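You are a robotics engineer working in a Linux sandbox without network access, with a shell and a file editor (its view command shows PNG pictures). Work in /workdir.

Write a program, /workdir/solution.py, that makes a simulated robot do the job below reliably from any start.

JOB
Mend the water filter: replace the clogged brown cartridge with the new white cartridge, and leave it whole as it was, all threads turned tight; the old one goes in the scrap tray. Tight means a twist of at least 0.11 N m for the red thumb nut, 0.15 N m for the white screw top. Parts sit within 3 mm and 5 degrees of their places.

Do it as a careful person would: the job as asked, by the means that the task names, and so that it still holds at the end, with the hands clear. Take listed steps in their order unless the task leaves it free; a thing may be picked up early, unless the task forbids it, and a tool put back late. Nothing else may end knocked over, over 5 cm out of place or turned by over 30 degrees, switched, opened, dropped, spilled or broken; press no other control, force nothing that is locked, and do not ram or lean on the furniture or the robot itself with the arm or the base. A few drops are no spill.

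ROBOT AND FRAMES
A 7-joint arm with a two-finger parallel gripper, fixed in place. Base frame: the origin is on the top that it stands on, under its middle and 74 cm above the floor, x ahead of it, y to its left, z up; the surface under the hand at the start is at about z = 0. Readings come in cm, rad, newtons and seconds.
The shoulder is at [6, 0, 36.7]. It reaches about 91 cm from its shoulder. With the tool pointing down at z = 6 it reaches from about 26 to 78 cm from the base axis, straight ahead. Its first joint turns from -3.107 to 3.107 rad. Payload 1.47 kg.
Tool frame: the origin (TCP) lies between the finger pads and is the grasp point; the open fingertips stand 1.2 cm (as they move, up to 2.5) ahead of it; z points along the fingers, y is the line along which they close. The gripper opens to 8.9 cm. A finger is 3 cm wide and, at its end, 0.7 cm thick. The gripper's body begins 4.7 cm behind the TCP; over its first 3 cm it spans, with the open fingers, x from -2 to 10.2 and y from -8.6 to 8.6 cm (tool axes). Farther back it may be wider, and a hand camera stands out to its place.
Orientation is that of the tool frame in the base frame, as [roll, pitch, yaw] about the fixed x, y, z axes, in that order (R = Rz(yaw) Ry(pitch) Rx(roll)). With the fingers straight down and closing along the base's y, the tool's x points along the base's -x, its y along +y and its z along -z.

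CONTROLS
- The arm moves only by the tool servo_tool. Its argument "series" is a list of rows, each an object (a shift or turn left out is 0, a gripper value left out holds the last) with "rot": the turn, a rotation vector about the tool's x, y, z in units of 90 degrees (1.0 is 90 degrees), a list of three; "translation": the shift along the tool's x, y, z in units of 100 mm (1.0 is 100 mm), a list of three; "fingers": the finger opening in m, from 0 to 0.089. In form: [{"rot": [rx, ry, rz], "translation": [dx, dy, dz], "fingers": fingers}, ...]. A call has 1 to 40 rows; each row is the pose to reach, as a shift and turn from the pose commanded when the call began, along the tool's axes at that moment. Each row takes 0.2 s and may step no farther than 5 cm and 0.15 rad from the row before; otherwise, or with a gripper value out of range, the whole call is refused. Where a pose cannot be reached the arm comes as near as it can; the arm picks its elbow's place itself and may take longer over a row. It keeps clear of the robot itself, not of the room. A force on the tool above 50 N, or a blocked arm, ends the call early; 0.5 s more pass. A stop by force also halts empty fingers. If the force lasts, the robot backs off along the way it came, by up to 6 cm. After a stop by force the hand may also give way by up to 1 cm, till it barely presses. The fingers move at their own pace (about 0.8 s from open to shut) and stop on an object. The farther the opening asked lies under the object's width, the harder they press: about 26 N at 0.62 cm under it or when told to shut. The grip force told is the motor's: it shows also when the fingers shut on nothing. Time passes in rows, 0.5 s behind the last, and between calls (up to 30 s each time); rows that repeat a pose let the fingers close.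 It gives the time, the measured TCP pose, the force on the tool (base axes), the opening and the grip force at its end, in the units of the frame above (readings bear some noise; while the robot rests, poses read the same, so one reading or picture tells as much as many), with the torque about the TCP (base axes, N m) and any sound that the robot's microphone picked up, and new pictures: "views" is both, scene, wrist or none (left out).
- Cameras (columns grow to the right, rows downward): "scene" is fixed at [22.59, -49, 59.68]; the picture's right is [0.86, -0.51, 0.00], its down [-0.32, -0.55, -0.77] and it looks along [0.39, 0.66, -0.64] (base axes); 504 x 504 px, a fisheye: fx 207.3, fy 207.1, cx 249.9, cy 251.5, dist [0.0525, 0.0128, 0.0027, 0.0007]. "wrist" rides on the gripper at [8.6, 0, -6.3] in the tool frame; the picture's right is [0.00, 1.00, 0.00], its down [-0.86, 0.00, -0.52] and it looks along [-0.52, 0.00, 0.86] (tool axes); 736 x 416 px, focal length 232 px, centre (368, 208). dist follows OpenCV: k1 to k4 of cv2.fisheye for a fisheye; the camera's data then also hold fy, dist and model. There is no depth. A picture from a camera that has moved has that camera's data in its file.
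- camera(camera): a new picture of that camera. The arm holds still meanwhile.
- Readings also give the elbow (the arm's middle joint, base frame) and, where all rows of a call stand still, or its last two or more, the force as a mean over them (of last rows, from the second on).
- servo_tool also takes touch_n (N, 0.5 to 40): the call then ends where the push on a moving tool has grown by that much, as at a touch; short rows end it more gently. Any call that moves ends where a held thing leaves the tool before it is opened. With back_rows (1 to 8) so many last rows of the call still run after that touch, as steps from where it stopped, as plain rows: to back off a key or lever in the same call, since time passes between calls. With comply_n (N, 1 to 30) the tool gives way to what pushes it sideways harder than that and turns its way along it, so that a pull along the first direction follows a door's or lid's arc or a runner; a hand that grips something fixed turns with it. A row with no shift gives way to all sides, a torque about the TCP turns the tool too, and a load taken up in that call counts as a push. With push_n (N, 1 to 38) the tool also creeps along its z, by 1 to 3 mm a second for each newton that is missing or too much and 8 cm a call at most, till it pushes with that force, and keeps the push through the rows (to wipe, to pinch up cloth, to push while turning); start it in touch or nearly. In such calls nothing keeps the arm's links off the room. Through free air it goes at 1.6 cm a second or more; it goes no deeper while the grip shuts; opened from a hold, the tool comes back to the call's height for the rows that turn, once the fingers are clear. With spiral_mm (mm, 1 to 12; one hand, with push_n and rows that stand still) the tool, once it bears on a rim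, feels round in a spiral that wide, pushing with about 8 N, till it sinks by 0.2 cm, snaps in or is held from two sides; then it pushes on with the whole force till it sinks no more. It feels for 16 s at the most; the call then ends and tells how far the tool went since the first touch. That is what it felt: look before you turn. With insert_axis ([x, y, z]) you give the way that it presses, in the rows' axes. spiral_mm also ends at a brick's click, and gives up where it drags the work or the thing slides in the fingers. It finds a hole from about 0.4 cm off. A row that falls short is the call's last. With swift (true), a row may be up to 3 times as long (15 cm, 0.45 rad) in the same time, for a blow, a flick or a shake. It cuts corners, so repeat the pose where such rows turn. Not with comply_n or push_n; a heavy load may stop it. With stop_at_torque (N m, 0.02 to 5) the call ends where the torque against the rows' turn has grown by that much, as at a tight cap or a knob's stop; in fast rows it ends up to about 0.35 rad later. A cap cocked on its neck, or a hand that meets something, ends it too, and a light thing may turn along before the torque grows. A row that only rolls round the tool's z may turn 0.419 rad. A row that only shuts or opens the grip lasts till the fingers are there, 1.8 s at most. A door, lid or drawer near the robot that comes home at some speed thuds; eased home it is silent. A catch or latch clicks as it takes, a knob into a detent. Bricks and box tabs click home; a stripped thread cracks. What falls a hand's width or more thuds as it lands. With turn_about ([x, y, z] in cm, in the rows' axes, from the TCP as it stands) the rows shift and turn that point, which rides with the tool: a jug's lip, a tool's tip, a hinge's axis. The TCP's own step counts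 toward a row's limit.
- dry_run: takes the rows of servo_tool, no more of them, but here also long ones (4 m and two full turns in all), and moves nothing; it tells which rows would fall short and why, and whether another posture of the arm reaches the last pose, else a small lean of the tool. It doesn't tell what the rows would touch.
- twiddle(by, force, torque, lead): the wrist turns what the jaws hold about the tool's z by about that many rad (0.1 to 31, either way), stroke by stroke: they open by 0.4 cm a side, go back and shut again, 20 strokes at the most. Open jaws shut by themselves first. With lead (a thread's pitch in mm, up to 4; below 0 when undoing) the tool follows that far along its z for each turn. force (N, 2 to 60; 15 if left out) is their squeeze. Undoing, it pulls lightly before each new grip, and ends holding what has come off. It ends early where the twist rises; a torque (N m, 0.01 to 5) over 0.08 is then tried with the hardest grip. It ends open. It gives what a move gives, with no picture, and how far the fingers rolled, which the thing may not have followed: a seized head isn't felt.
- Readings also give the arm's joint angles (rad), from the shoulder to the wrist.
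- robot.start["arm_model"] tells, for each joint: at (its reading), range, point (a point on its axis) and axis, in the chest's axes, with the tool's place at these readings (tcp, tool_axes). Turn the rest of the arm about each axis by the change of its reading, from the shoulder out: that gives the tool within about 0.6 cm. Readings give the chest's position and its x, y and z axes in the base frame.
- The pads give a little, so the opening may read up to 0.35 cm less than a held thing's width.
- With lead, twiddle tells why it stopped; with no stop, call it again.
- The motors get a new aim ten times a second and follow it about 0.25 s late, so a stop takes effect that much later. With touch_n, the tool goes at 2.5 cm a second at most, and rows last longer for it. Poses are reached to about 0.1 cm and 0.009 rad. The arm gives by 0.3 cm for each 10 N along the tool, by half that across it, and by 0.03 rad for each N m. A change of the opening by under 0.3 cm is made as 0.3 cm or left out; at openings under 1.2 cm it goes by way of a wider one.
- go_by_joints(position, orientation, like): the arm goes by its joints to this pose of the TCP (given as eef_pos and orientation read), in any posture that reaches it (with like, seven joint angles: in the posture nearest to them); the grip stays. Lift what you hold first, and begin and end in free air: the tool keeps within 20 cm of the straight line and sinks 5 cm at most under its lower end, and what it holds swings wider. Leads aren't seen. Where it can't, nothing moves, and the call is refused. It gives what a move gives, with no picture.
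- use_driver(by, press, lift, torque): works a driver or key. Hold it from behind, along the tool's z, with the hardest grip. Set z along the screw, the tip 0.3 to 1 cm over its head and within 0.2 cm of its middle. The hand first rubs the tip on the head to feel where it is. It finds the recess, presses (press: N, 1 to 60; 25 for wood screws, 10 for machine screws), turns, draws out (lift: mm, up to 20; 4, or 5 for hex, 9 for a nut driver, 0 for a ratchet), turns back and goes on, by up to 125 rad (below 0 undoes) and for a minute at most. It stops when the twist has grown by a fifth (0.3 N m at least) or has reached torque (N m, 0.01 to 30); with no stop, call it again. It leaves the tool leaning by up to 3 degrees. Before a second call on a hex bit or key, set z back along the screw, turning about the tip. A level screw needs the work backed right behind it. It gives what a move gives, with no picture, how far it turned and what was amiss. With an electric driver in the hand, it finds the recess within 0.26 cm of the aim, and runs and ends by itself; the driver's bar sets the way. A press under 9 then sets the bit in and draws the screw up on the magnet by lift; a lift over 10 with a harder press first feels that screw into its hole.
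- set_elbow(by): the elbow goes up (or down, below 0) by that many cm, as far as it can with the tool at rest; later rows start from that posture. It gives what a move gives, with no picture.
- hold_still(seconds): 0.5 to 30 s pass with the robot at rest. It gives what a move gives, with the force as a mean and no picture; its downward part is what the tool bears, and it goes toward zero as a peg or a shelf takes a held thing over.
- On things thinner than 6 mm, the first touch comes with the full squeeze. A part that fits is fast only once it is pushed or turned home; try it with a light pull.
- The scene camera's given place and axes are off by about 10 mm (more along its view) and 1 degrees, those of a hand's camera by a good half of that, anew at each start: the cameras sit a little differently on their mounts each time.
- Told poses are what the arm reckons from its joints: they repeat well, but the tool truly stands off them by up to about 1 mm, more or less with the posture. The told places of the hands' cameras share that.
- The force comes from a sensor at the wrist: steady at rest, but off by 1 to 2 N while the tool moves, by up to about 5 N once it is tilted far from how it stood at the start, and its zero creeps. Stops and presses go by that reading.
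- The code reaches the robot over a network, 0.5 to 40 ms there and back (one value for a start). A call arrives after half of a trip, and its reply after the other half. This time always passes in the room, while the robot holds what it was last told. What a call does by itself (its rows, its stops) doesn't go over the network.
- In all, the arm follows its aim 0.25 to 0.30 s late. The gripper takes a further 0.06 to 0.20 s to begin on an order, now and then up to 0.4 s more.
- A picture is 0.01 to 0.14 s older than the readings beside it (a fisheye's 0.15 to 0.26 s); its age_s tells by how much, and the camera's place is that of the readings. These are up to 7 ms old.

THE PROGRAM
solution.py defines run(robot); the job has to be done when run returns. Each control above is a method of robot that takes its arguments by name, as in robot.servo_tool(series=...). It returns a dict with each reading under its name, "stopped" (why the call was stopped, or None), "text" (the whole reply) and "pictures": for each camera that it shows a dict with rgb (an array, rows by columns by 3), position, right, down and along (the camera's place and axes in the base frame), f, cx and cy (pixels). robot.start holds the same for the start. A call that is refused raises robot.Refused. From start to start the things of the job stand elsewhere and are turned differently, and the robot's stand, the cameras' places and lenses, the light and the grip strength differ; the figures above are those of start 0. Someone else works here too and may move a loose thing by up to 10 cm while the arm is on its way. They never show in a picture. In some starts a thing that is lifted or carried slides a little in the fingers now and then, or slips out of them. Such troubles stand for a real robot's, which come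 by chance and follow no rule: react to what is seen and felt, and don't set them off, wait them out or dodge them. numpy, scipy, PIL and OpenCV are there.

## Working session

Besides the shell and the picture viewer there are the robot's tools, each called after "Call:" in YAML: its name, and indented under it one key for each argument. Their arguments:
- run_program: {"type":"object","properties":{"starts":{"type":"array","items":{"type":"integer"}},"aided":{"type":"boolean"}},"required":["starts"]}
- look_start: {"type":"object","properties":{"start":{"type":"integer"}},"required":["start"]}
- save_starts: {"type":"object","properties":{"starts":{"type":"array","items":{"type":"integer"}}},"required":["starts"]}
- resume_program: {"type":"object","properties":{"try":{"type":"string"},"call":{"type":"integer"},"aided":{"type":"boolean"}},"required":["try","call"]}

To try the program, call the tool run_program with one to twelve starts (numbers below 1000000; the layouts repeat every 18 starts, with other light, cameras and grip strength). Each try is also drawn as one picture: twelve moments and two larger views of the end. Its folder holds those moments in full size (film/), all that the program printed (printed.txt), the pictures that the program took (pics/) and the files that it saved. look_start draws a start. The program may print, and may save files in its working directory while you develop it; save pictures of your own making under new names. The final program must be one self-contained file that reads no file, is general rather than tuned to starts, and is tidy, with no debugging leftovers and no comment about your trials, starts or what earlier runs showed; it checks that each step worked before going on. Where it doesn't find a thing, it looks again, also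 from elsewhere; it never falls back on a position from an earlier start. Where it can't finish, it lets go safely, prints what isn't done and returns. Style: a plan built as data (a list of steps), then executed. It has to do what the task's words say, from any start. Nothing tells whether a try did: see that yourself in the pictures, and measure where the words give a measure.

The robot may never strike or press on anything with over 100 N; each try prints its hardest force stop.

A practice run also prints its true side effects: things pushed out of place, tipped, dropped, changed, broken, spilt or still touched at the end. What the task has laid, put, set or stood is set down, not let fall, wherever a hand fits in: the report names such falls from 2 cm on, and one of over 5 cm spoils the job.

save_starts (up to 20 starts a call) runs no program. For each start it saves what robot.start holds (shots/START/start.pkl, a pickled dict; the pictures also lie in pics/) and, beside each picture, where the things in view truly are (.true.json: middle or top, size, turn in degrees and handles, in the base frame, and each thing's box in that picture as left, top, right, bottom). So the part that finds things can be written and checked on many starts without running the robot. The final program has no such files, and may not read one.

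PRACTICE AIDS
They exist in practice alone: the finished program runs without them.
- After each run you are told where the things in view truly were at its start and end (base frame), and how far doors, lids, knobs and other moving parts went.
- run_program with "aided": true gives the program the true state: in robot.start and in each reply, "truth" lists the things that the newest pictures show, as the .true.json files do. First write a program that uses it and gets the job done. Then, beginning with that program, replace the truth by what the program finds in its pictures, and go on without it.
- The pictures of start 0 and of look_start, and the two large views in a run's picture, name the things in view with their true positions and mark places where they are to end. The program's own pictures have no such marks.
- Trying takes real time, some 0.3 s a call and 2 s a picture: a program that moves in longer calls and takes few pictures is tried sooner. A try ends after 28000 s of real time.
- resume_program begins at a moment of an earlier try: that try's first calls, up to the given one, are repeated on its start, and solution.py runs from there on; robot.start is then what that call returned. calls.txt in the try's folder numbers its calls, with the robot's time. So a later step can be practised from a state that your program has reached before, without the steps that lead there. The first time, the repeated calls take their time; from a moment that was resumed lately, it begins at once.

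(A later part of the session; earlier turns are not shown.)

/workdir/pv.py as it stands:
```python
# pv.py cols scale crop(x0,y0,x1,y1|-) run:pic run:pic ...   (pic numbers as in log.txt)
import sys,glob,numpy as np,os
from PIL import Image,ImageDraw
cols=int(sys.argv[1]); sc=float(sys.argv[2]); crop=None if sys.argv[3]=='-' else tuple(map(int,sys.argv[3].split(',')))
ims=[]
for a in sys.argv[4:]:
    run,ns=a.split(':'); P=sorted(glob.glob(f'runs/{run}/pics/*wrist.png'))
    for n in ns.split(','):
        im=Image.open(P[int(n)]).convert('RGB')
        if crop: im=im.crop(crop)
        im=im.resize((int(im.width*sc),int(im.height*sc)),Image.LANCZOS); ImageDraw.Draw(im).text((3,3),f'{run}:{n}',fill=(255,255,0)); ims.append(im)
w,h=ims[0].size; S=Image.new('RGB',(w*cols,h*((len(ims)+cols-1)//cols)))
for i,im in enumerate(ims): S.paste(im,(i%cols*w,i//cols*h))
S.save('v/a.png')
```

Call:
run_program:
  starts: [68,69,70,71,72,73,74,75,76,77,78,79]
  aided: true

```text
start 68: the program ran to its end; ended at 1363 s after 499 calls; force stops 0; side effects: none; picture: runs/032_start68/film.png
truly, at the start (base frame, cm): water filter base middle [26.5, 34.4, 8.3], turned 81.0 degrees; new white cartridge middle [32.8, 18.4, 2.8], turned 158.0 degrees; carbon block middle [26.5, 34.4, 8.8], turned 81.0 degrees; pressure plate middle [26.5, 34.4, 10.8], turned 81.0 degrees; filter cover middle [26.5, 34.4, 8.9], turned 81.0 degrees; red thumb nut middle [26.5, 34.4, 12.3], turned 81.0 degrees; white screw top middle [26.5, 34.4, 16.4], turned 81.0 degrees; clogged brown cartridge middle [26.5, 34.4, 4.2], turned 81.0 degrees; filter scrap top [25.6, 58.0, 0.4], turned 78.0 degrees; scrap tray middle [25.6, 58.0, 1.5], turned 78.0 degrees; water filter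 leaflet middle [-7.7, 49.5, 13.3], turned 103.0 degrees
truly, at the end (base frame, cm): water filter base middle [26.5, 34.3, 8.3], turned 80.0 degrees; new white cartridge middle [26.5, 34.4, 4.2], turned -127.0 degrees; carbon block middle [26.4, 34.4, 8.8], turned 116.0 degrees; pressure plate middle [26.4, 34.3, 10.8], turned -28.0 degrees; filter cover middle [26.4, 34.3, 8.9], turned -136.0 degrees; red thumb nut middle [26.5, 34.3, 12.3], turned 133.0 degrees; white screw top middle [26.5, 34.3, 16.4], turned 89.0 degrees; clogged brown cartridge middle [26.0, 58.1, 2.4], turned 77.0 degrees; filter scrap top [25.6, 58.0, 0.4], turned 78.0 degrees; cartridge board middle [28.5, 15.7, 0.4], turned 90.0 degrees; scrap tray middle [25.6, 58.0, 1.5], turned 78.0 degrees; water filter leaflet middle [-7.7, 49.5, 13.3], turned 103.0 degrees
The filter is mended.

start 69: the program ran to its end; ended at 1382 s after 484 calls; force stops 0; side effects: none; picture: runs/032_start69/film.png
truly, at the start (base frame, cm): water filter base middle [30.6, -44.4, 8.3], turned -136.0 degrees; new white cartridge middle [23.2, -25.1, 2.8], turned -133.0 degrees; carbon block middle [30.6, -44.4, 8.8], turned -136.0 degrees; pressure plate middle [30.6, -44.4, 10.8], turned -136.0 degrees; filter cover middle [30.6, -44.4, 8.9], turned -136.0 degrees; red thumb nut middle [30.6, -44.4, 12.3], turned -136.0 degrees; white screw top middle [30.6, -44.4, 16.4], turned -136.0 degrees; clogged brown cartridge middle [30.6, -44.4, 4.2], turned -136.0 degrees; filter scrap top [22.0, -66.6, 0.4], turned -78.0 degrees; water filter leaflet middle [54.4, -41.7, 13.3], turned -88.0 degrees; cartridge board middle [20.2, -24.5, 0.4], turned -103.0 degrees
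truly, at the end (base frame, cm): water filter base middle [30.6, -44.4, 8.3], turned -136.0 degrees; new white cartridge middle [30.6, -44.4, 4.2], turned -141.0 degrees; pressure plate middle [30.6, -44.4, 10.8], turned 175.0 degrees; filter cover middle [30.5, -44.4, 8.9], turned 170.0 degrees; red thumb nut middle [30.6, -44.4, 12.3], turned 31.0 degrees; white screw top middle [30.6, -44.4, 16.4], turned 157.0 degrees; clogged brown cartridge middle [21.8, -67.0, 2.4], turned -42.0 degrees; filter scrap top [22.0, -66.6, 0.4], turned -78.0 degrees; water filter leaflet middle [54.4, -41.7, 13.3], turned -88.0 degrees; cartridge board middle [20.2, -24.5, 0.4], turned -103.0 degrees; scrap tray middle [22.0, -66.6, 1.5], turned -78.0 degrees
fit the spacer: the blue spacer was not gripped
fit the carbon block: the part slipped out of the fingers
fit the pressure plate: the part slipped out of the fingers
The filter is mended.

start 70: the program ran to its end; ended at 1279 s after 444 calls; force stops 0; side effects: none; picture: runs/032_start70/film.png
truly, at the start (base frame, cm): water filter base middle [35.0, -38.4, 8.3], turned -81.0 degrees; new white cartridge middle [20.5, -18.2, 2.8], turned 87.0 degrees; blue spacer middle [35.0, -38.4, 6.7], turned -81.0 degrees; carbon block middle [35.0, -38.4, 8.8], turned -81.0 degrees; pressure plate middle [35.0, -38.4, 10.8], turned -81.0 degrees; filter cover middle [35.0, -38.4, 8.9], turned -81.0 degrees; red thumb nut middle [35.0, -38.4, 12.3], turned -81.0 degrees; white screw top middle [35.0, -38.4, 16.4], turned -81.0 degrees; clogged brown cartridge middle [35.0, -38.4, 4.2], turned -81.0 degrees; filter scrap top [20.0, -59.6, 0.4], turned -121.0 degrees; water filter leaflet middle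 [55.6, -34.9, 13.3], turned -89.0 degrees; yellow t-shirt middle [26.1, 16.7, 3.6], its own corners (two of the hem, then the upper outer ends) [[19.1, 17.3, 0.1], [25.4, 16.2, 0.1], [31.8, 10.6, 1.2], [20.1, 22.3, 0.4]], the middle of its top edge [34.6, 16.4, 0.2], 17% lying open; cartridge board middle [20.0, -15.6, 0.4], turned -82.0 degrees
truly, at the end (base frame, cm): water filter base middle [35.0, -38.3, 8.3], turned -84.0 degrees; new white cartridge middle [35.0, -38.4, 4.2], turned 93.0 degrees; pressure plate middle [35.0, -38.3, 10.8], turned -67.0 degrees; filter cover middle [35.0, -38.4, 8.9], turned -102.0 degrees; white screw top middle [35.0, -38.3, 16.4], turned -180.0 degrees; clogged brown cartridge middle [20.0, -60.0, 2.4], turned -100.0 degrees; filter scrap top [20.0, -59.6, 0.4], turned -121.0 degrees; water filter leaflet middle [55.6, -34.9, 13.3], turned -89.0 degrees; scrap tray middle [20.0, -59.6, 1.5], turned -121.0 degrees; cartridge board middle [20.0, -15.6, 0.4], turned -82.0 degrees
The filter is mended.

start 71: the program ran to its end; ended at 1196 s after 372 calls; force stops 0; side effects: none; picture: runs/032_start71/film.png
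truly, at the start (base frame, cm): water filter base middle [35.7, -35.0, 8.3], turned 41.0 degrees; new white cartridge middle [33.2, -55.4, 2.8], turned 132.0 degrees; blue spacer middle [35.7, -35.0, 6.7], turned 41.0 degrees; carbon block middle [35.7, -35.0, 8.8], turned 41.0 degrees; pressure plate middle [35.7, -35.0, 10.8], turned 41.0 degrees; filter cover middle [35.7, -35.0, 8.9], turned 41.0 degrees; red thumb nut middle [35.7, -35.0, 12.3], turned 41.0 degrees; white screw top middle [35.7, -35.0, 16.4], turned 41.0 degrees; clogged brown cartridge middle [35.7, -35.0, 4.2], turned 41.0 degrees; filter scrap top [33.4, -14.9, 0.4], turned 93.0 degrees; scrap tray middle [33.4, -14.9, 1.5], turned 93.0 degrees; napkin middle [26.5, 13.8, 1.7], its own corners [[27.2, 10.6, 0.1], [18.5, 13.4, 0.1], [26.0, 6.3, 2.7], [38.4, 8.6, 0.2]], 25% lying open
truly, at the end (base frame, cm): water filter base middle [35.7, -35.0, 8.3], turned 40.0 degrees; new white cartridge middle [35.7, -35.1, 4.2], turned 157.0 degrees; carbon block middle [35.8, -35.1, 8.8], turned 42.0 degrees; pressure plate middle [35.7, -35.0, 10.8], turned -47.0 degrees; filter cover middle [35.8, -35.0, 8.9], turned 23.0 degrees; red thumb nut middle [35.7, -35.0, 12.3], turned -6.0 degrees; white screw top middle [35.7, -35.0, 16.4], turned -32.0 degrees; clogged brown cartridge middle [33.1, -15.0, 2.4], turned 132.0 degrees; filter scrap top [33.4, -14.9, 0.4], turned 93.0 degrees; water filter leaflet middle [6.2, -37.2, 13.3], turned 92.0 degrees; scrap tray middle [33.4, -14.9, 1.5], turned 93.0 degrees; cartridge board middle [35.3, -60.0, 0.4], turned 87.0 degrees
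fit the white cartridge: the part slipped out of the fingers
The filter is mended.

start 72: the program ran to its end; ended at 1224 s after 392 calls; force stops 0; side effects: none; picture: runs/032_start72/film.png
truly, at the start (base frame, cm): water filter base middle [25.7, -40.6, 8.3], turned -84.0 degrees; new white cartridge middle [22.5, -14.0, 2.8], turned -95.0 degrees; blue spacer middle [25.7, -40.6, 6.7], turned -84.0 degrees; carbon block middle [25.7, -40.6, 8.8], turned -84.0 degrees; pressure plate middle [25.7, -40.6, 10.8], turned -84.0 degrees; filter cover middle [25.7, -40.6, 8.9], turned -84.0 degrees; red thumb nut middle [25.7, -40.6, 12.3], turned -84.0 degrees; white screw top middle [25.7, -40.6, 16.4], turned -84.0 degrees; clogged brown cartridge middle [25.7, -40.6, 4.2], turned -84.0 degrees; filter scrap top [25.0, -65.1, 0.4], turned -119.0 degrees; water filter leaflet middle [49.3, -31.3, 13.3], turned -101.0 degrees; cartridge board middle [23.4, -14.8, 0.4], turned -90.0 degrees
truly, at the end (base frame, cm): water filter base middle [25.7, -40.6, 8.3], turned -84.0 degrees; new white cartridge middle [25.7, -40.5, 4.2], turned 89.0 degrees; carbon block middle [25.8, -40.5, 8.8], turned -155.0 degrees; pressure plate middle [25.7, -40.5, 10.8], turned -83.0 degrees; filter cover middle [25.6, -40.6, 8.9], turned -84.0 degrees; red thumb nut middle [25.7, -40.6, 12.3], turned -165.0 degrees; white screw top middle [25.7, -40.6, 16.4], turned 164.0 degrees; water filter leaflet middle [49.3, -31.3, 13.3], turned -101.0 degrees; scrap tray middle [25.0, -65.1, 1.5], turned -119.0 degrees; cartridge board middle [23.4, -14.8, 0.4], turned -90.0 degrees
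fit the spacer: the part slipped out of the fingers
The filter is mended.

start 73: the program ran to its end; ended at 1305 s after 453 calls; force stops 0; side effects: none; picture: runs/032_start73/film.png
truly, at the start (base frame, cm): water filter base middle [18.2, 31.3, 8.3], turned 64.0 degrees; new white cartridge middle [25.6, 11.3, 2.8], turned 3.0 degrees; carbon block middle [18.2, 31.3, 8.8], turned 64.0 degrees; pressure plate middle [18.2, 31.3, 10.8], turned 64.0 degrees; filter cover middle [18.2, 31.3, 8.9], turned 64.0 degrees; red thumb nut middle [18.2, 31.3, 12.3], turned 64.0 degrees; white screw top middle [18.2, 31.3, 16.4], turned 64.0 degrees; clogged brown cartridge middle [18.2, 31.3, 4.2], turned 64.0 degrees; filter scrap top [27.1, 52.3, 0.4], turned 84.0 degrees; water filter leaflet middle [-5.3, 50.3, 13.3], turned 95.0 degrees; scrap tray middle [27.1, 52.3, 1.5], turned 84.0 degrees
truly, at the end (base frame, cm): water filter base middle [18.2, 31.3, 8.3], turned 64.0 degrees; new white cartridge middle [18.2, 31.3, 4.2], turned 68.0 degrees; carbon block middle [18.3, 31.4, 8.8], turned 29.0 degrees; pressure plate middle [18.2, 31.3, 10.8], turned -4.0 degrees; filter cover middle [18.3, 31.3, 8.9], turned 63.0 degrees; white screw top middle [18.2, 31.3, 16.4], turned -169.0 degrees; clogged brown cartridge middle [28.9, 52.1, 2.4], turned 82.0 degrees; filter scrap top [27.1, 52.3, 0.4], turned 84.0 degrees; water filter leaflet middle [-5.3, 50.3, 13.3], turned 95.0 degrees; cartridge board middle [29.2, 12.8, 0.4], turned 87.0 degrees; scrap tray middle [27.1, 52.3, 1.5], turned 84.0 degrees
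take off the pressure plate: the part slipped out of the fingers
The filter is mended.

start 74: the program ran to its end; ended at 3470 s after 561 calls; force stops 2, the hardest at 50 N; side effects: none; picture: runs/032_start74/film.png
truly, at the start (base frame, cm): water filter base middle [34.0, -40.7, 8.3], turned -94.0 degrees; new white cartridge middle [24.0, -11.0, 2.6], turned 30.0 degrees; carbon block middle [34.0, -40.7, 8.8], turned -94.0 degrees; pressure plate middle [34.0, -40.7, 10.8], turned -94.0 degrees; filter cover middle [34.0, -40.7, 8.9], turned -94.0 degrees; red thumb nut middle [34.0, -40.7, 12.3], turned -94.0 degrees; white screw top middle [34.0, -40.7, 16.4], turned -94.0 degrees; clogged brown cartridge middle [34.0, -40.7, 4.2], turned -94.0 degrees; filter scrap top [21.4, -65.1, 0.4], turned -101.0 degrees; cartridge board middle [21.9, -16.3, 0.4], turned -91.0 degrees
truly, at the end (base frame, cm): water filter base middle [33.9, -40.7, 8.3], turned -94.0 degrees; new white cartridge middle [34.0, -40.8, 4.2], turned -132.0 degrees; carbon block middle [33.9, -40.7, 8.8], turned -2.0 degrees; pressure plate middle [33.8, -40.7, 10.8], turned -21.0 degrees; filter cover middle [34.0, -40.8, 9.5], turned 63.0 degrees; red thumb nut middle [33.9, -40.7, 12.3], turned -134.0 degrees; white screw top middle [41.4, -29.6, 0.9], turned 6.0 degrees; clogged brown cartridge middle [20.7, -65.2, 2.4], turned -112.0 degrees; filter scrap top [21.4, -65.1, 0.4], turned -101.0 degrees; water filter leaflet middle [55.1, -29.0, 13.3], turned -93.0 degrees; cartridge board middle [21.9, -16.3, 0.4], turned -91.0 degrees
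screw the top tight: the white screw top does not get tight
screw the top tight: the white screw top does not get tight
screw the top tight: the white screw top does not get tight
screw the top tight: the white screw top is not on its thread
screw the top tight: the hand has no room at the white screw top
screw the top tight: the hand has no room at the white screw top
Not done: screw the top tight; lift the hand clear.

start 75: the program ran to its end; ended at 1256 s after 399 calls; force stops 0; side effects: none; picture: runs/032_start75/film.png
truly, at the start (base frame, cm): water filter base middle [30.9, -38.9, 8.3], turned -83.0 degrees; new white cartridge middle [25.2, -11.4, 2.5], turned 170.0 degrees; carbon block middle [30.9, -38.9, 8.8], turned -83.0 degrees; pressure plate middle [30.9, -38.9, 10.8], turned -83.0 degrees; filter cover middle [30.9, -38.9, 8.9], turned -83.0 degrees; red thumb nut middle [30.9, -38.9, 12.3], turned -83.0 degrees; white screw top middle [30.9, -38.9, 16.4], turned -83.0 degrees; clogged brown cartridge middle [30.9, -38.9, 4.2], turned -83.0 degrees; filter scrap top [23.6, -64.3, 0.4], turned -62.0 degrees; scrap tray middle [23.6, -64.3, 1.5], turned -62.0 degrees
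truly, at the end (base frame, cm): water filter base middle [30.9, -38.9, 8.3], turned -82.0 degrees; new white cartridge middle [30.9, -38.9, 4.2], turned 69.0 degrees; carbon block middle [30.8, -38.8, 8.8], turned -173.0 degrees; pressure plate middle [30.9, -39.0, 10.8], turned 23.0 degrees; filter cover middle [30.9, -38.9, 8.9], turned -155.0 degrees; white screw top middle [30.9, -38.9, 16.4], turned 133.0 degrees; clogged brown cartridge middle [23.9, -64.1, 2.4], turned -155.0 degrees; filter scrap top [23.6, -64.3, 0.4], turned -62.0 degrees; water filter leaflet middle [53.4, -26.2, 13.3], turned -95.0 degrees; cartridge board middle [21.2, -17.1, 0.4], turned -96.0 degrees; scrap tray middle [23.6, -64.3, 1.5], turned -62.0 degrees
The filter is mended.

start 76: the program ran to its end; ended at 1233 s after 390 calls; force stops 0; side effects: none; picture: runs/032_start76/film.png
truly, at the start (base frame, cm): water filter base middle [30.2, -38.3, 8.3], turned -118.0 degrees; new white cartridge middle [19.0, -20.2, 2.6], turned -75.0 degrees; blue spacer middle [30.2, -38.3, 6.7], turned -118.0 degrees; carbon block middle [30.2, -38.3, 8.8], turned -118.0 degrees; pressure plate middle [30.2, -38.3, 10.8], turned -118.0 degrees; filter cover middle [30.2, -38.3, 8.9], turned -118.0 degrees; red thumb nut middle [30.2, -38.3, 12.3], turned -118.0 degrees; white screw top middle [30.2, -38.3, 16.4], turned -118.0 degrees; clogged brown cartridge middle [30.2, -38.3, 4.2], turned -118.0 degrees; filter scrap top [23.5, -63.4, 0.4], turned -65.0 degrees; scrap tray middle [23.5, -63.4, 1.5], turned -65.0 degrees; cartridge board middle [21.4, -15.0, 0.4], turned -93.0 degrees
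truly, at the end (base frame, cm): water filter base middle [30.2, -38.3, 8.3], turned -118.0 degrees; new white cartridge middle [30.2, -38.3, 4.2], turned -77.0 degrees; carbon block middle [30.1, -38.2, 8.8], turned 62.0 degrees; pressure plate middle [30.2, -38.3, 10.8], turned -153.0 degrees; filter cover middle [30.2, -38.2, 8.9], turned -82.0 degrees; red thumb nut middle [30.2, -38.3, 12.3], turned 35.0 degrees; white screw top middle [30.2, -38.3, 16.4], turned -116.0 degrees; clogged brown cartridge middle [23.9, -63.0, 2.4], turned 115.0 degrees; filter scrap top [23.5, -63.4, 0.4], turned -65.0 degrees; water filter leaflet middle [55.2, -32.4, 13.3], turned -85.0 degrees; cartridge board middle [21.4, -14.9, 0.4], turned -93.0 degrees; scrap tray middle [23.5, -63.4, 1.5], turned -65.0 degrees
The filter is mended.

start 77: the program ran to its end; ended at 1351 s after 439 calls; force stops 0; side effects: none; picture: runs/032_start77/film.png
truly, at the start (base frame, cm): water filter base middle [30.9, -39.5, 8.3], turned -88.0 degrees; new white cartridge middle [15.9, -12.2, 2.7], turned -8.0 degrees; carbon block middle [30.9, -39.5, 8.8], turned -88.0 degrees; pressure plate middle [30.9, -39.5, 10.8], turned -88.0 degrees; filter cover middle [30.9, -39.5, 8.9], turned -88.0 degrees; red thumb nut middle [30.9, -39.5, 12.3], turned -88.0 degrees; white screw top middle [30.9, -39.5, 16.4], turned -88.0 degrees; clogged brown cartridge middle [30.9, -39.5, 4.2], turned -88.0 degrees; filter scrap top [21.1, -61.1, 0.4], turned -87.0 degrees; water filter leaflet middle [52.5, -38.2, 13.3], turned -95.0 degrees; cartridge board middle [21.0, -16.5, 0.4], turned -83.0 degrees
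truly, at the end (base frame, cm): water filter base middle [30.9, -39.4, 8.3], turned -89.0 degrees; new white cartridge middle [31.0, -39.3, 4.2], turned 78.0 degrees; carbon block middle [30.8, -39.5, 8.8], turned 127.0 degrees; pressure plate middle [30.9, -39.4, 10.8], turned 55.0 degrees; filter cover middle [30.9, -39.5, 8.9], turned -107.0 degrees; white screw top middle [30.9, -39.4, 16.4], turned -51.0 degrees; clogged brown cartridge middle [21.0, -61.0, 2.4], turned -178.0 degrees; filter scrap top [21.1, -61.1, 0.4], turned -87.0 degrees; water filter leaflet middle [52.5, -38.2, 13.3], turned -95.0 degrees; scrap tray middle [21.1, -61.1, 1.5], turned -87.0 degrees; cartridge board middle [21.0, -16.5, 0.4], turned -83.0 degrees
take off the carbon block: the carbon block was not gripped
The filter is mended.

start 78: the program ran to its end; ended at 1209 s after 424 calls; force stops 0; side effects: none; picture: runs/032_start78/film.png
truly, at the start (base frame, cm): water filter base middle [32.5, 31.3, 8.3], turned 123.0 degrees; new white cartridge middle [32.4, 6.3, 2.8], turned 16.0 degrees; blue spacer middle [32.5, 31.3, 6.7], turned 123.0 degrees; carbon block middle [32.5, 31.3, 8.8], turned 123.0 degrees; pressure plate middle [32.5, 31.3, 10.8], turned 123.0 degrees; filter cover middle [32.5, 31.3, 8.9], turned 123.0 degrees; red thumb nut middle [32.5, 31.3, 12.3], turned 123.0 degrees; white screw top middle [32.5, 31.3, 16.4], turned 123.0 degrees; clogged brown cartridge middle [32.5, 31.3, 4.2], turned 123.0 degrees; filter scrap top [27.9, 59.4, 0.4], turned 108.0 degrees; water filter leaflet middle [0.2, 43.5, 13.3], turned 110.0 degrees; scrap tray middle [27.9, 59.4, 1.5], turned 108.0 degrees
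truly, at the end (base frame, cm): water filter base middle [32.5, 31.2, 8.3], turned 123.0 degrees; new white cartridge middle [32.5, 31.3, 4.2], turned 32.0 degrees; carbon block middle [32.5, 31.2, 8.8], turned -59.0 degrees; pressure plate middle [32.5, 31.3, 10.8], turned 69.0 degrees; filter cover middle [32.6, 31.3, 8.9], turned 176.0 degrees; white screw top middle [32.5, 31.2, 16.4], turned 63.0 degrees; clogged brown cartridge middle [27.9, 59.0, 2.4], turned 124.0 degrees; filter scrap top [27.9, 59.4, 0.4], turned 108.0 degrees; cartridge board middle [27.9, 9.2, 0.4], turned 98.0 degrees; water filter leaflet middle [0.2, 43.5, 13.3], turned 110.0 degrees; scrap tray middle [27.9, 59.4, 1.5], turned 108.0 degrees
The filter is mended.

start 79: the program ran to its end; ended at 1294 s after 411 calls; force stops 1, the hardest at 50 N; side effects: none; picture: runs/032_start79/film.png
truly, at the start (base frame, cm): water filter base middle [27.5, -43.9, 8.3], turned -95.0 degrees; new white cartridge middle [24.6, -21.4, 2.8], turned -105.0 degrees; carbon block middle [27.5, -43.9, 8.8], turned -95.0 degrees; pressure plate middle [27.5, -43.9, 10.8], turned -95.0 degrees; filter cover middle [27.5, -43.9, 8.9], turned -95.0 degrees; red thumb nut middle [27.5, -43.9, 12.3], turned -95.0 degrees; white screw top middle [27.5, -43.9, 16.4], turned -95.0 degrees; clogged brown cartridge middle [27.5, -43.9, 4.2], turned -95.0 degrees; filter scrap top [25.1, -68.7, 0.4], turned -103.0 degrees; cartridge board middle [21.2, -25.2, 0.4], turned -86.0 degrees
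truly, at the end (base frame, cm): water filter base middle [27.6, -43.9, 8.3], turned -96.0 degrees; new white cartridge middle [27.6, -44.0, 4.2], turned 51.0 degrees; carbon block middle [27.5, -44.0, 8.8], turned -60.0 degrees; pressure plate middle [27.6, -43.9, 10.8], turned -6.0 degrees; filter cover middle [27.6, -43.9, 8.9], turned -60.0 degrees; red thumb nut middle [27.6, -43.9, 12.3], turned 65.0 degrees; white screw top middle [27.6, -43.9, 16.4], turned -80.0 degrees; clogged brown cartridge middle [25.0, -69.0, 2.4], turned -114.0 degrees; filter scrap top [25.1, -68.7, 0.4], turned -103.0 degrees; water filter leaflet middle [53.1, -46.6, 13.3], turned -79.0 degrees; cartridge board middle [21.2, -25.2, 0.4], turned -86.0 degrees; scrap tray middle [25.1, -68.7, 1.5], turned -103.0 degrees
The filter is mended.
```

```bash
cd /workdir && awk '/== fit the cover/{f=1} f' runs/032_start74/log.txt | cut -c1-230 | sed 's/joints allow a turn about the tool.s z of: [^]]*]//' | head -75
```

```text
== fit the cover
   #311 servo t=1042.9 p=[ 33.88 -40.59  21.36] F=[ 0.2 -0.1 -0.2] w=8.85 g=0.0   
   #312 go_by t=1044.8 p=[ 16.31 -45.92  21.91] F=[ 0.1 -0.2 -0.1] w=8.85 g=0.1 q=[-0.92  0.18 -0.46  2.16  0.15  0.85  1.41] 
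   #313 go_by t=1046.4 p=[ -1.84 -44.97  24.66] F=[ 0.4 -0.4 -0.4] w=8.85 g=0.1 q=[-1.61  0.06 -0.14  2.22  0.02  0.86  1.38] 
 approach [ -1.8  -44.96  24.63] head=3.14 [] cpu0.3
   #314 pic59 t=1047.2
 sight cover True [  2.14 -44.79   6.65] mytilt=0.0 err=[ 0.04  0.21 -0.05] tilt=0 [0.95] cpu0.4
   #315 go_by t=1049.4 p=[  2.16 -44.75  18.03] F=[ 0.2 -0.3  0.1] w=8.85 g=0.0 q=[-1.47  0.17 -0.18  2.31  0.04  0.67  2.4 ] 
 approach [  2.14 -44.79  11.  ] head=2.20 [] cpu0.2
   #316 servo t=1052.8 p=[  2.13 -44.81  11.02] F=[ 0.3 -0.3  0.2] w=8.85 g=0.0  touch 
   #317 servo t=1053.9 p=[  2.13 -44.79  10.98] F=[0.  0.  0.3] w=7.2 g=22.7   
   #318 servo t=1054.7 p=[  2.14 -44.76  11.58] F=[ 0.  -0.2 -1.2] w=7.2 g=22.9   
   #319 servo t=1056.2 p=[  2.11 -44.78  18.04] F=[ 0.3  0.  -1.2] w=7.2 g=22.4   
   #320 servo t=1058.0 p=[  2.15 -44.77  30.06] F=[ 0.3 -0.3 -1.3] w=7.2 g=22.5   
   #321 go_by t=1060.1 p=[ 33.83 -40.67  32.5 ] F=[ 0.5 -0.3 -1.2] w=7.2 g=23.1 q=[-1.06  0.08  0.09  1.95 -0.01  1.11  2.5 ] 
   #322 servo t=1061.9 p=[ 33.88 -40.6   29.59] F=[ 0.2 -0.4 -1.1] w=7.2 g=22.9   
 approach [ 33.9  -40.62  13.18] head=2.83 [] cpu0.4
   #323 pic60 t=1062.7
 find_hold cover dev=[-0.14  0.01 -0.01] pitch=-0.4 was=[-0.03  0.    0.02] 0.1 mytilt=0.6 err=[-0.06  0.03  0.03] tilt=0 [0.95, 0.95, 0.95, 0.52] cpu0.4
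 find_base [ 33.7  -40.65   0.  ] err=[-0.3   0.05  0.  ] tilt=0 [0.9] cpu0.0
   #324 servo t=1063.9 p=[ 33.57 -40.57  29.61] F=[ 0.4 -0.2 -1.2] w=7.2 g=22.8   
   #325 servo t=1070.4 p=[ 33.46 -40.61  16.03] F=[ 0.1 -0.3 -0.2] w=7.2 g=22.3  touch  stopped in row 30: the force on the tool changed by as much as was asked; the comman
 lower [ 33.7  -40.65   0.  ] exp=2.20 -> 5.023042120071137 [] cpu0.0
   #326 servo t=1081.7 p=[ 34.06 -40.71  13.7 ] F=[0.1 0.  0.2] w=7.2 g=23.2    the tool went since the first touch: [0.53, -0.03, -2.34] stopped in row 4: it sank and bear
   #327 servo t=1082.9 p=[ 34.06 -40.73  13.7 ] F=[0.2 0.1 0.3] w=7.2 g=23.1  touch  stopped in row 3: the force on the tool changed by as much as was asked; the commanded 
 lower [ 34.28 -40.81   2.69] exp=2.20 -> 2.694004726951345 [] cpu0.0
   #328 servo t=1084.0 p=[ 34.06 -40.73  13.7 ] F=[0.2 0.  0. ] w=8.88 g=0.0   
   #329 servo t=1085.8 p=[ 34.01 -40.61  29.65] F=[ 0.3 -0.2 -0.3] w=8.88 g=0.0   
   #330 pic61 t=1086.6
 height_on_rod cover 2.5600434858012315 seat=2.2 true=(array([ 34.3, -40.9,   9.5]), 5) [0.95, 0.94, 0.95] cpu0.1
== screw the top tight
   #331 servo t=1087.8 p=[ 34.04 -40.64  29.62] F=[ 0.4 -0.1 -0.2] w=5.8 g=0.0   
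   #332 go_by t=1089.2 p=[ 18.56 -47.37  13.23] F=[ 0.1 -0.3 -0.3] w=5.8 g=0.1 q=[-1.12  0.39 -0.19  2.16  0.13  0.6   2.37] 
   #333 servo t=1090.0 p=[ 18.46 -47.44  10.33] F=[ 0.3 -0.3 -0.2] w=5.8 g=0.0   
 approach [ 18.52 -47.37  10.23] head=2.51 [] cpu0.2
   #334 pic62 t=1090.8
 sight white screw top True [ 17.98 -46.88   0.9 ] mytilt=0.0 err=[0.08 0.12 0.  ] tilt=0 [0.83] cpu0.3
   #335 go_by t=1092.5 p=[ 17.95 -46.87   9.64] F=[ 0.6 -0.4 -0.3] w=5.8 g=0.1 q=[-1.23  0.46 -0.09  2.19  0.08  0.5   2.07] 
 approach [ 17.98 -46.88   2.6 ] head=2.83 [] cpu0.5
   #336 servo t=1095.8 p=[ 18.05 -46.88   2.66] F=[ 0.1 -0.3 -0.1] w=5.8 g=0.1  touch 
   #337 servo t=1097.2 p=[ 18.05 -46.89   2.68] F=[-0.1 -0.1  0.3] w=3.47 g=17.3   
   #338 servo t=1098.0 p=[ 18.02 -46.82   3.16] F=[ 0.1 -0.3 -0.6] w=3.47 g=17.9   
   #339 servo t=1099.5 p=[ 18.02 -46.84   9.66] F=[ 0.1 -0.3 -0.6] w=3.47 g=17.8   
   #340 servo t=1101.3 p=[ 17.98 -46.89  21.66] F=[ 0.1 -0.3 -0.4] w=3.47 g=17.7   
   #341 go_by t=1102.5 p=[ 33.81 -40.67  24.29] F=[ 0.2 -0.4 -0.3] w=3.47 g=17.6 q=[-0.82  0.18 -0.15  2.08  0.03  0.89  2.46] 
   #342 servo t=1103.3 p=[ 33.81 -40.68  21.38] F=[ 0.1 -0.4 -0.4] w=3.47 g=17.7   
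 approach [ 33.77 -40.67  18.18] head=2.83 [] cpu0.2
   #343 pic63 t=1104.0
 find_hold white screw top dev=[ 0.05 -0.   -0.05] pitch=-1.6 was=[ 0.07  0.   -0.08] 0.0 mytilt=1.7 err=[-0.    0.11  0.06] tilt=0 [0.98, 0.92, 0.92, 0.93] cpu0.2
 find_base [ 33.82 -40.66   0.  ] err=[-0.18  0.04  0.  ] tilt=0 [0.86] cpu0.0
   #344 servo t=1105.0 p=[ 33.8  -40.7   21.29] F=[ 0.2  0.  -0.2] w=3.47 g=17.5   
   #345 servo t=1106.2 p=[ 33.75 -40.63  19.96] F=[ 0.3  0.  -0.1] w=3.47 g=18.3  touch 
   #346 servo t=1108.9 p=[ 33.84 -40.66  18.88] F=[0.2 0.1 0.5] w=3.47 g=18.3  touch  stopped in row 9: the force on the tool changed by as much as was asked; the commanded
 lower [ 33.82 -40.66   0.  ] exp=16.60 -> 16.231529135392254 [] cpu0.0
   #347 servo t=1109.6 p=[ 33.86 -40.69  19.07] F=[ 0.3  0.  -0.3] w=3.47 g=17.4   
   #348 servo t=1110.9 p=[ 33.87 -40.53  19.09] F=[ 0.5 -0.8 -0.2] w=3.47 g=17.5  touch  stopped in row 4: the force on the tool changed by as much as was asked; the comman
   #349 servo t=1111.7 p=[ 33.83 -40.65  19.06] F=[ 1.2  0.  -0.3] w=3.47 g=18.0   
   #350 servo t=1112.4 p=[ 33.86 -40.65  18.91] F=[2.8 0.1 0.2] w=3.47 g=17.5   
   #351 servo t=1113.6 p=[ 33.81 -40.65  18.87] F=[ 0.3 -0.1  0. ] w=5.85 g=0.0   
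   #352 pic64 t=1114.4
 find_base [ 33.86 -40.62   0.  ] err=[-0.14  0.08  0.  ] tilt=0 [0.83] cpu0.0
   #353 servo t=1115.2 p=[ 33.9  -40.67  18.53] F=[ 0.3 -0.3  0. ] w=5.85 g=0.1   
   #354 twidd t=1166.6 p=[ 33.95 -40.54  19.07] F=[ 0.4  0.  -0.2] w=5.24 g=0.2 q=[-0.34  0.32 -0.65  2.13  0.27  0.76  2.31]  fingers rolled: 12.566 strokes: 5
   #355 pic65 t=1167.4
 find_base [ 33.84 -40.62   0.  ] err=[-0.16  0.08  0.  ] tilt=0 [0.84] cpu0.0
   #356 servo t=1168.2 p=[ 33.87 -40.61  18.46] F=[0.4 0.  0.2] w=5.24 g=0.1   
   #357 twidd t=1219.3 p=[ 33.87 -40.49  19.26] F=[0.2 0.  0. ] w=5.24 g=0.1 q=[-0.21  0.35 -0.78  2.14  0.35  0.77  2.26]  fingers rolled: 12.566 strokes: 5
   #358 pic66 t=1220.1
 find_base [ 33.86 -40.63   0.  ] err=[-0.14  0.07  0.  ] tilt=0 [0.84] cpu0.0
   #359 servo t=1220.9 p=[ 33.81 -40.66  18.53] F=[-0.2 -0.3 -0.2] w=5.24 g=0.0   
   #360 twidd t=1272.3 p=[ 33.95 -40.56  19.19] F=[ 0.1  0.  -0.1] w=5.24 g=0.1 q=[-0.19  0.38 -0.81  2.11  0.39  0.81  2.24]  fingers rolled: 12.566 strokes: 5
   #361 pic67 t=1273.0
 find_base [ 33.86 -40.62   0.  ] err=[-0.14  0.08  0.  ] tilt=0 [0.86] cpu0.0
   #362 servo t=1273.9 p=[ 33.85 -40.66  18.53] F=[ 0.1 -0.2 -0.1] w=5.21 g=0.0   
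   #363 twidd t=1324.8 p=[ 33.96 -40.56  19.28] F=[0.1 0.2 0. ] w=5.32 g=0.0 q=[-0.17  0.37 -0.83  2.12  0.39  0.79  2.24]  fingers rolled: 12.566 strokes: 5
```

```bash
cd /workdir && grep -n -B8 -A6 "force on the tool\|above 50\|over 50" runs/032_start79/log.txt | cut -c1-330 | sed 's/joints allow a turn about the tool.s z of: [^]]*]//' | head -50; grep -h "stopped" runs/032_start79/log.txt | sed 's/.*stopped/stopped/' | sed 's/[0-9.]\+/N/g' | sort | uniq -c
```

```text
84-   #61 go_by t=225.0 p=[ 20.32 -49.1   23.9 ] F=[ 0.4 -0.2 -0.1] w=3.52 g=27.8 q=[-1.27  0.24 -0.01  2.   -0.01  0.9  -2.07] 
85-   #62 go_by t=226.4 p=[ 11.94 -53.    23.6 ] F=[ 0.4 -0.3  0. ] w=3.52 g=27.4 q=[-1.54  0.31  0.08  1.92 -0.03  0.92 -1.44] 
86-   #63 servo t=228.4 p=[ 11.97 -53.01   8.59] F=[0.4 0.  0. ] w=3.52 g=27.2   
87- approach [ 12.  -53.    2.6] head=0.00 [] cpu3.1
88-   #64 pic19 t=229.2
89- find_hold white screw top dev=[-0.1   0.01 -0.13] pitch=0.3 was=[0. 0. 0.] 0.0 mytilt=0.3 err=[-0.12 -0.   -0.16] tilt=0 [1.0, 0.94, 0.93, 0.93] cpu0.2
90-   #65 servo t=230.2 p=[ 12.11 -53.02   8.8 ] F=[ 0.4 -0.1  0. ] w=3.52 g=27.0   
91-   #66 servo t=233.0 p=[ 12.04 -53.07   3.44] F=[ 0.5 -0.2 -0.1] w=3.52 g=27.7  touch 
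92:   #67 servo t=235.3 p=[ 12.07 -53.02   2.62] F=[ 0.1 -0.2  0.6] w=3.52 g=27.4  touch  stopped in row 9: the force on the tool changed by as much as was asked; the commanded pose now lies on the row's line, as far along as the tool got
93- lower [ 11.97 -53.01   0.  ] exp=0.00 -> -0.11533318794779435 [] cpu0.0
94-   #68 servo t=236.4 p=[ 12.07 -53.01   2.61] F=[ 0.2 -0.5  0.1] w=5.84 g=0.1   
95-   #69 servo t=237.6 p=[ 12.05 -52.97   9.57] F=[ 0.4 -0.2 -0.2] w=5.84 g=0.0   
96-== take off the cover
97-   #70 servo t=238.8 p=[ 12.05 -53.     9.58] F=[ 0.2  0.  -0.1] w=8.88 g=0.0   
98-   #71 go_by t=240.3 p=[ 27.63 -43.94  29.61] F=[ 0.2 -0.3 -0.2] w=8.88 g=0.1 q=[-1.25  0.09  0.14  2.02 -0.01  1.02 -1.1 ] 
--
105-   #76 servo t=258.1 p=[ 27.6  -43.86  29.68] F=[ 0.2 -0.4 -1.3] w=7.16 g=16.7  touch 
106-   #77 go_by t=260.7 p=[ -1.89 -45.09  29.03] F=[ 0.3 -0.3 -1.1] w=7.16 g=16.5 q=[-1.47  0.   -0.28  2.15  0.    0.99 -1.12] 
107-   #78 servo t=262.9 p=[ -2.02 -45.02  17.06] F=[ 0.2 -0.2 -1.3] w=7.16 g=16.8   
108- approach [ -2. -45.  11.] head=-0.63 [] cpu0.3
109-   #79 pic21 t=263.7
110- find_hold cover dev=[-0.06  0.02 -0.  ] pitch=0.3 was=[0. 0. 0.] 0.0 mytilt=0.3 err=[-0.02  0.03 -0.1 ] tilt=0 [0.86, 0.65, 0.65, 0.6] cpu0.4
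111-   #80 servo t=264.8 p=[ -2.01 -45.02  17.05] F=[ 0.2 -0.3 -1.3] w=7.16 g=16.8   
112-   #81 servo t=267.6 p=[ -2.   -45.04  11.78] F=[ 0.2 -0.4 -0.9] w=7.16 g=16.2  touch 
113:   #82 servo t=269.6 p=[ -2.03 -45.05  10.98] F=[ 0.4 -0.3 -0.1] w=7.16 g=16.3  touch  stopped in row 7: the force on the tool changed by as much as was asked; the commanded pose now lies on the row's line, as far along as the tool got
114- lower [ -2.   -44.99   0.  ] exp=0.00 -> -0.023310134536496108 [] cpu0.0
115-   #83 servo t=270.8 p=[ -2.03 -45.06  10.97] F=[ 0.3 -0.1  0. ] w=8.88 g=0.1   
116-   #84 servo t=272.0 p=[ -1.98 -45.02  17.97] F=[ 0.2 -0.3  0. ] w=8.88 g=0.0   
117-== unscrew the thumb nut
118-   #85 servo t=273.4 p=[ -1.98 -45.02  17.97] F=[ 0.2 -0.3  0. ] w=5.2 g=0.1   
119-   #86 servo t=274.5 p=[ -1.97 -45.05  20.98] F=[ 0.1 -0.3 -0.4] w=5.2 g=0.0   
--
145-   #106 go_by t=505.0 p=[ 32.75 -56.27  20.34] F=[0.2 0.  0.4] w=2.96 g=27.8 q=[-1.35  0.68  0.27  1.46 -0.13  1.05  0.3 ] 
146-   #107 go_by t=507.1 p=[ 36.03 -59.03  20.88] F=[ 0.2 -0.1  0.5] w=2.96 g=28.2 q=[-1.15  0.79  0.07  1.24 -0.06  1.12  1.44] 
147-   #108 servo t=508.5 p=[ 36.01 -59.     8.8 ] F=[-0.1 -0.1  0.7] w=2.96 g=27.8   
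148- approach [ 36.  -59.    2.8] head=-2.51 [] cpu5.1
149-   #109 pic27 t=509.2
150- find_hold red thumb nut dev=[-0.12  0.   -0.22] pitch=-0.8 was=[0. 0. 0.] 0.0 mytilt=1.0 err=[ 0.03 -0.01 -0.09] tilt=0 [0.94, 0.75, 0.72, 0.66] cpu0.2
151-   #110 servo t=510.2 p=[ 35.89 -59.11   9.04] F=[0.5 0.3 0.6] w=2.96 g=27.4   
152-   #111 servo t=513.0 p=[ 35.84 -59.06   3.71] F=[ 0.1 -0.1  0.8] w=2.96 g=27.7  touch 
153:   #112 servo t=515.2 p=[ 35.89 -59.14   2.98] F=[ 0.  -0.2  1. ] w=2.96 g=27.5  touch  stopped in row 8: the force on the tool changed by as much as was asked; the commanded pose now lies on the row's line, as far along as the tool got
154- lower [ 36. -59.   0.] exp=0.00 -> -0.037800965552246435 [] cpu0.0
155-   #113 servo t=516.4 p=[ 35.89 -59.14   2.97] F=[0.2 0.1 0.6] w=5.24 g=0.1   
156-   #114 servo t=517.7 p=[ 35.9  -59.08  10.02] F=[ 0.  -0.2  0.7] w=5.24 g=0.0   
157-== take off the pressure plate
158-   #115 servo t=518.9 p=[ 35.9  -59.07  10.01] F=[ 0.1 -0.1  0.7] w=7.64 g=0.0   
159-   #116 servo t=520.4 p=[ 35.83 -59.06  18.89] F=[ 0.1 -0.3  0.4] w=7.64 g=0.0   
--
202-   #152 servo t=560.1 p=[ 27.58 -43.9   21.01] F=[0.  0.2 0.1] w=5.36 g=16.3  touch 
203-   #153 go_by t=566.5 p=[  9.98 -63.01  20.4 ] F=[0.3 0.  0.2] w=5.36 g=16.4 q=[-1.46  0.67 -0.07  1.46  0.05  1.02  0.97] 
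      1 stopped in row N: it sank and bears again, or is held from two sides; the commanded pose is now the measured one
     17 stopped in row N: the force on the tool changed by as much as was asked; the commanded pose now lies on the row's line, as far along as the tool got
      1 stopped in row N: the force on the tool passed its limit at N N (the readings are from after the stop); the commanded pose is now the measured one
      2 stopped: it has come off its thread and is still held
      4 stopped: the twist at the wrist rose to the torque asked for
```

```bash
cd /workdir && grep -n -B22 -A14 "passed its limit" runs/032_start79/log.txt | cut -c1-230 | sed 's/joints allow a turn about the tool.s z of: [^]]*]//'; echo; grep -h "find_base\|calibrate" runs/032_start74/log.txt | cut -c1-120 | head -32
```

```text
341- sight blue spacer True [ 40.16 -16.78   0.55] mytilt=0.0 err=[ 0.06  0.02 -0.05] tilt=0 [0.94] cpu0.4
342-   #253 go_by t=750.7 p=[ 40.51 -12.52   8.26] F=[0.8 0.  0.8] w=6.64 g=0.1 q=[-0.2   0.35 -0.06  2.39 -0.31  0.67  0.46] 
343-   #254 go_by t=752.5 p=[ 42.85 -13.07   8.42] F=[ 0.6 -0.1  0.8] w=6.64 g=0.1 q=[-0.17  0.5   0.1   2.2  -0.74  0.98 -0.43] 
344- approach [ 40.31 -16.58   2.9 ] head=0.94 [] cpu0.2
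345-   #255 servo t=755.8 p=[ 40.31 -16.59   2.96] F=[1.  0.1 0.8] w=6.64 g=0.0  touch 
346-   #256 servo t=757.6 p=[ 40.31 -16.59   2.97] F=[0.9 0.  0.9] w=4.36 g=16.6   
347-   #257 servo t=758.4 p=[ 40.31 -16.59   3.48] F=[ 0.7 -0.1  0.7] w=4.36 g=16.3   
348-   #258 servo t=760.0 p=[ 42.87 -13.04   8.47] F=[ 0.7 -0.1  0.5] w=4.36 g=16.5   
349-   #259 servo t=762.9 p=[ 42.86 -13.08  32.52] F=[ 0.7 -0.3  0.4] w=4.36 g=16.5   
350-   #260 go_by t=764.8 p=[ 37.52 -24.77  29.45] F=[0.5 0.1 0.7] w=4.36 g=16.4 q=[-0.68  0.06 -0.04  2.04  0.09  1.36  0.16] 
351-   #261 go_by t=767.4 p=[ 27.42 -43.96  33.52] F=[ 0.4 -0.1  0.8] w=4.36 g=16.6 q=[-1.35  0.11 -0.05  1.98  0.7   1.25  1.13] 
352-   #262 servo t=768.8 p=[ 27.38 -43.94  21.49] F=[ 0.3 -0.1  0.9] w=4.36 g=16.6   
353- approach [ 27.36 -43.98   9.17] head=-2.83 [] cpu0.6
354-   #263 pic49 t=770.4
355- find_hold blue spacer dev=[-0.26  0.03 -0.1 ] pitch=-0.0 was=[ 0.    0.   -0.07] 0.1 mytilt=0.1 err=[ 0.25  0.03 -0.03] tilt=0 [0.99, 0.99, 0.98, 0.58] cpu0.2
356- find_base [ 27.63 -43.96   0.  ] err=[ 0.13 -0.06  0.  ] tilt=0 [0.89] cpu0.0
357-   #264 servo t=771.4 p=[ 27.04 -44.05  21.59] F=[ 0.6 -0.1  0.8] w=4.36 g=16.3   
358-   #265 servo t=772.6 p=[ 27.08 -44.05  20.28] F=[0.4 0.1 0.7] w=4.36 g=16.9  touch 
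359-   #266 servo t=775.0 p=[ 27.13 -44.03  19.  ] F=[ 0.5 -0.1  1. ] w=4.36 g=16.2  touch 
360- lower [ 27.59 -43.9    0.  ] exp=16.60 -> None [] cpu0.0
361-   #267 servo t=778.0 p=[ 27.09 -44.08  14.14] F=[ 0.8 -0.2  0.8] w=4.36 g=16.8  touch  stopped in row 12: the force on the tool changed by as much as was asked; the co
362- lower [ 27.59 -43.9    0.  ] exp=6.20 -> 11.141278795071585 [] cpu0.0
363:   #268 servo t=798.5 p=[ 27.61 -44.07   9.04] F=[0.3 0.  2.1] w=4.24 g=15.3    the tool went since the first touch: [0.47, 0.05, -0.11] stops so far: 1, the hardest at
364-   #269 servo t=799.7 p=[ 27.61 -44.09   9.04] F=[0.1 0.1 1.8] w=4.24 g=15.5  touch  stops so far: 1, the hardest at 50 N stopped in row 3: the force on the tool change
365- lower [ 28.08 -43.91   6.04] exp=6.20 -> 6.03862654744118 [] cpu0.0
366-   #270 servo t=801.1 p=[ 27.61 -44.09   9.03] F=[0.4 0.  0.9] w=6.6 g=0.1    stops so far: 1, the hardest at 50 N
367-   #271 servo t=802.7 p=[ 27.57 -43.96  21.53] F=[0.7 0.  0.9] w=6.6 g=0.1    stops so far: 1, the hardest at 50 N
368-   #272 pic50 t=803.4
369- height_on_rod blue spacer 6.0326546671007515 seat=6.2 true=(array([ 27.6, -44.1,   6.8]), 0) [0.96, 0.94, 0.97] cpu0.1
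370-== fit the carbon block
371-   #273 servo t=804.5 p=[ 27.58 -44.06  21.56] F=[ 0.3 -0.2  1.1] w=7.2 g=0.1    stops so far: 1, the hardest at 50 N
372-   #274 go_by t=806.6 p=[ 13.97 -32.98  21.06] F=[ 0.8 -0.1  1.1] w=7.2 g=0.0 q=[-1.18 -0.25 -0.16  2.67 -0.06  0.72  0.91]  stops so far: 1, the hardest at 50 N
373-   #275 servo t=807.9 p=[ 14.02 -33.    12.05] F=[ 0.7 -0.3  1.3] w=7.2 g=0.0    stops so far: 1, the hardest at 50 N
374- approach [ 14.05 -32.96  12.03] head=-2.20 [] cpu0.3
375-   #276 pic51 t=808.7
376- sight carbon block True [ 14.15 -32.76   1.5 ] mytilt=0.0 err=[0.05 0.04 0.  ] tilt=0 [0.91] cpu0.4
377-   #277 go_by t=810.5 p=[ 16.1  -28.76   9.3 ] F=[0.6 0.1 0.8] w=7.2 g=0.1 q=[-0.98  0.15 -0.12  2.68 -0.59  0.54  0.23]  stops so far: 1, the hardest at 50 N

 calibrate 7 [ 0.15 -0.   -0.36] [-0.44  0.15  0.49] sup=0.88 [ 33.89 -40.67   0.  ] err=[-0.11  0.03  0.  ] tilt=0 [] c
 find_base [ 33.79 -40.62   0.  ] err=[-0.21  0.08  0.  ] tilt=0 [0.86] cpu0.0
 find_base [ 33.9  -40.67   0.  ] err=[-0.1   0.03  0.  ] tilt=0 [0.9] cpu0.1
 find_base [ 33.92 -40.67   0.  ] err=[-0.08  0.03  0.  ] tilt=0 [0.88] cpu0.0
 find_base [ 33.81 -40.62   0.  ] err=[-0.19  0.08  0.  ] tilt=0 [0.96] cpu0.0
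 find_base [ 33.89 -40.61   0.  ] err=[-0.11  0.09  0.  ] tilt=0 [0.92] cpu0.0
 find_base [ 33.94 -40.61   0.  ] err=[-0.06  0.09  0.  ] tilt=0 [0.84] cpu0.1
 find_base [ 33.92 -40.65   0.  ] err=[-0.08  0.05  0.  ] tilt=0 [0.84] cpu0.1
 find_base [ 33.87 -40.69   0.  ] err=[-0.13  0.01  0.  ] tilt=0 [0.91] cpu0.0
 find_base [ 33.92 -40.68   0.  ] err=[-0.08  0.02  0.  ] tilt=0 [0.83] cpu0.0
 find_base [ 33.99 -40.67   0.  ] err=[-0.01  0.03  0.  ] tilt=0 [0.8] cpu0.0
 find_base [ 33.92 -40.67   0.  ] err=[-0.08  0.03  0.  ] tilt=0 [0.82] cpu0.0
 find_base [ 33.89 -40.68   0.  ] err=[-0.11  0.02  0.  ] tilt=0 [0.72] cpu0.0
 find_base [ 33.98 -40.67   0.  ] err=[-0.02  0.03  0.  ] tilt=0 [0.76] cpu0.0
 find_base [ 33.94 -40.7    0.  ] err=[-0.06 -0.    0.  ] tilt=0 [0.83] cpu0.0
 find_base [ 33.83 -40.64   0.  ] err=[-0.17  0.06  0.  ] tilt=0 [0.88] cpu0.0
 find_base [ 33.83 -40.67   0.  ] err=[-0.17  0.03  0.  ] tilt=0 [0.86] cpu0.0
 find_base [ 33.89 -40.6    0.  ] err=[-0.11  0.1   0.  ] tilt=0 [0.78] cpu0.0
 find_base [ 33.91 -40.6    0.  ] err=[-0.09  0.1   0.  ] tilt=0 [0.77] cpu0.0
 find_base [ 33.9  -40.64   0.  ] err=[-0.1   0.06  0.  ] tilt=0 [0.78] cpu0.1
 find_base [ 33.91 -40.63   0.  ] err=[-0.09  0.07  0.  ] tilt=0 [0.81] cpu0.0
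 find_base [ 33.9  -40.62   0.  ] err=[-0.1   0.08  0.  ] tilt=0 [0.79] cpu0.1
 find_base [ 33.7  -40.65   0.  ] err=[-0.3   0.05  0.  ] tilt=0 [0.9] cpu0.0
 find_base [ 33.82 -40.66   0.  ] err=[-0.18  0.04  0.  ] tilt=0 [0.86] cpu0.0
 find_base [ 33.86 -40.62   0.  ] err=[-0.14  0.08  0.  ] tilt=0 [0.83] cpu0.0
 find_base [ 33.84 -40.62   0.  ] err=[-0.16  0.08  0.  ] tilt=0 [0.84] cpu0.0
 find_base [ 33.86 -40.63   0.  ] err=[-0.14  0.07  0.  ] tilt=0 [0.84] cpu0.0
 find_base [ 33.86 -40.62   0.  ] err=[-0.14  0.08  0.  ] tilt=0 [0.86] cpu0.0
 find_base [ 33.83 -40.62   0.  ] err=[-0.17  0.08  0.  ] tilt=0 [0.85] cpu0.0
 find_base [ 33.85 -40.6    0.  ] err=[-0.15  0.1   0.  ] tilt=0 [0.82] cpu0.0
 find_base [ 33.86 -40.61   0.  ] err=[-0.14  0.09  0.  ] tilt=0 [0.83] cpu0.0
 find_base [ 33.86 -40.59   0.  ] err=[-0.14  0.11  0.  ] tilt=0 [0.83] cpu0.0
```

```bash
cd /workdir && python3 pv.py 2 1 - 032_start74:60,61,63,64
```

```text
(no output)
```

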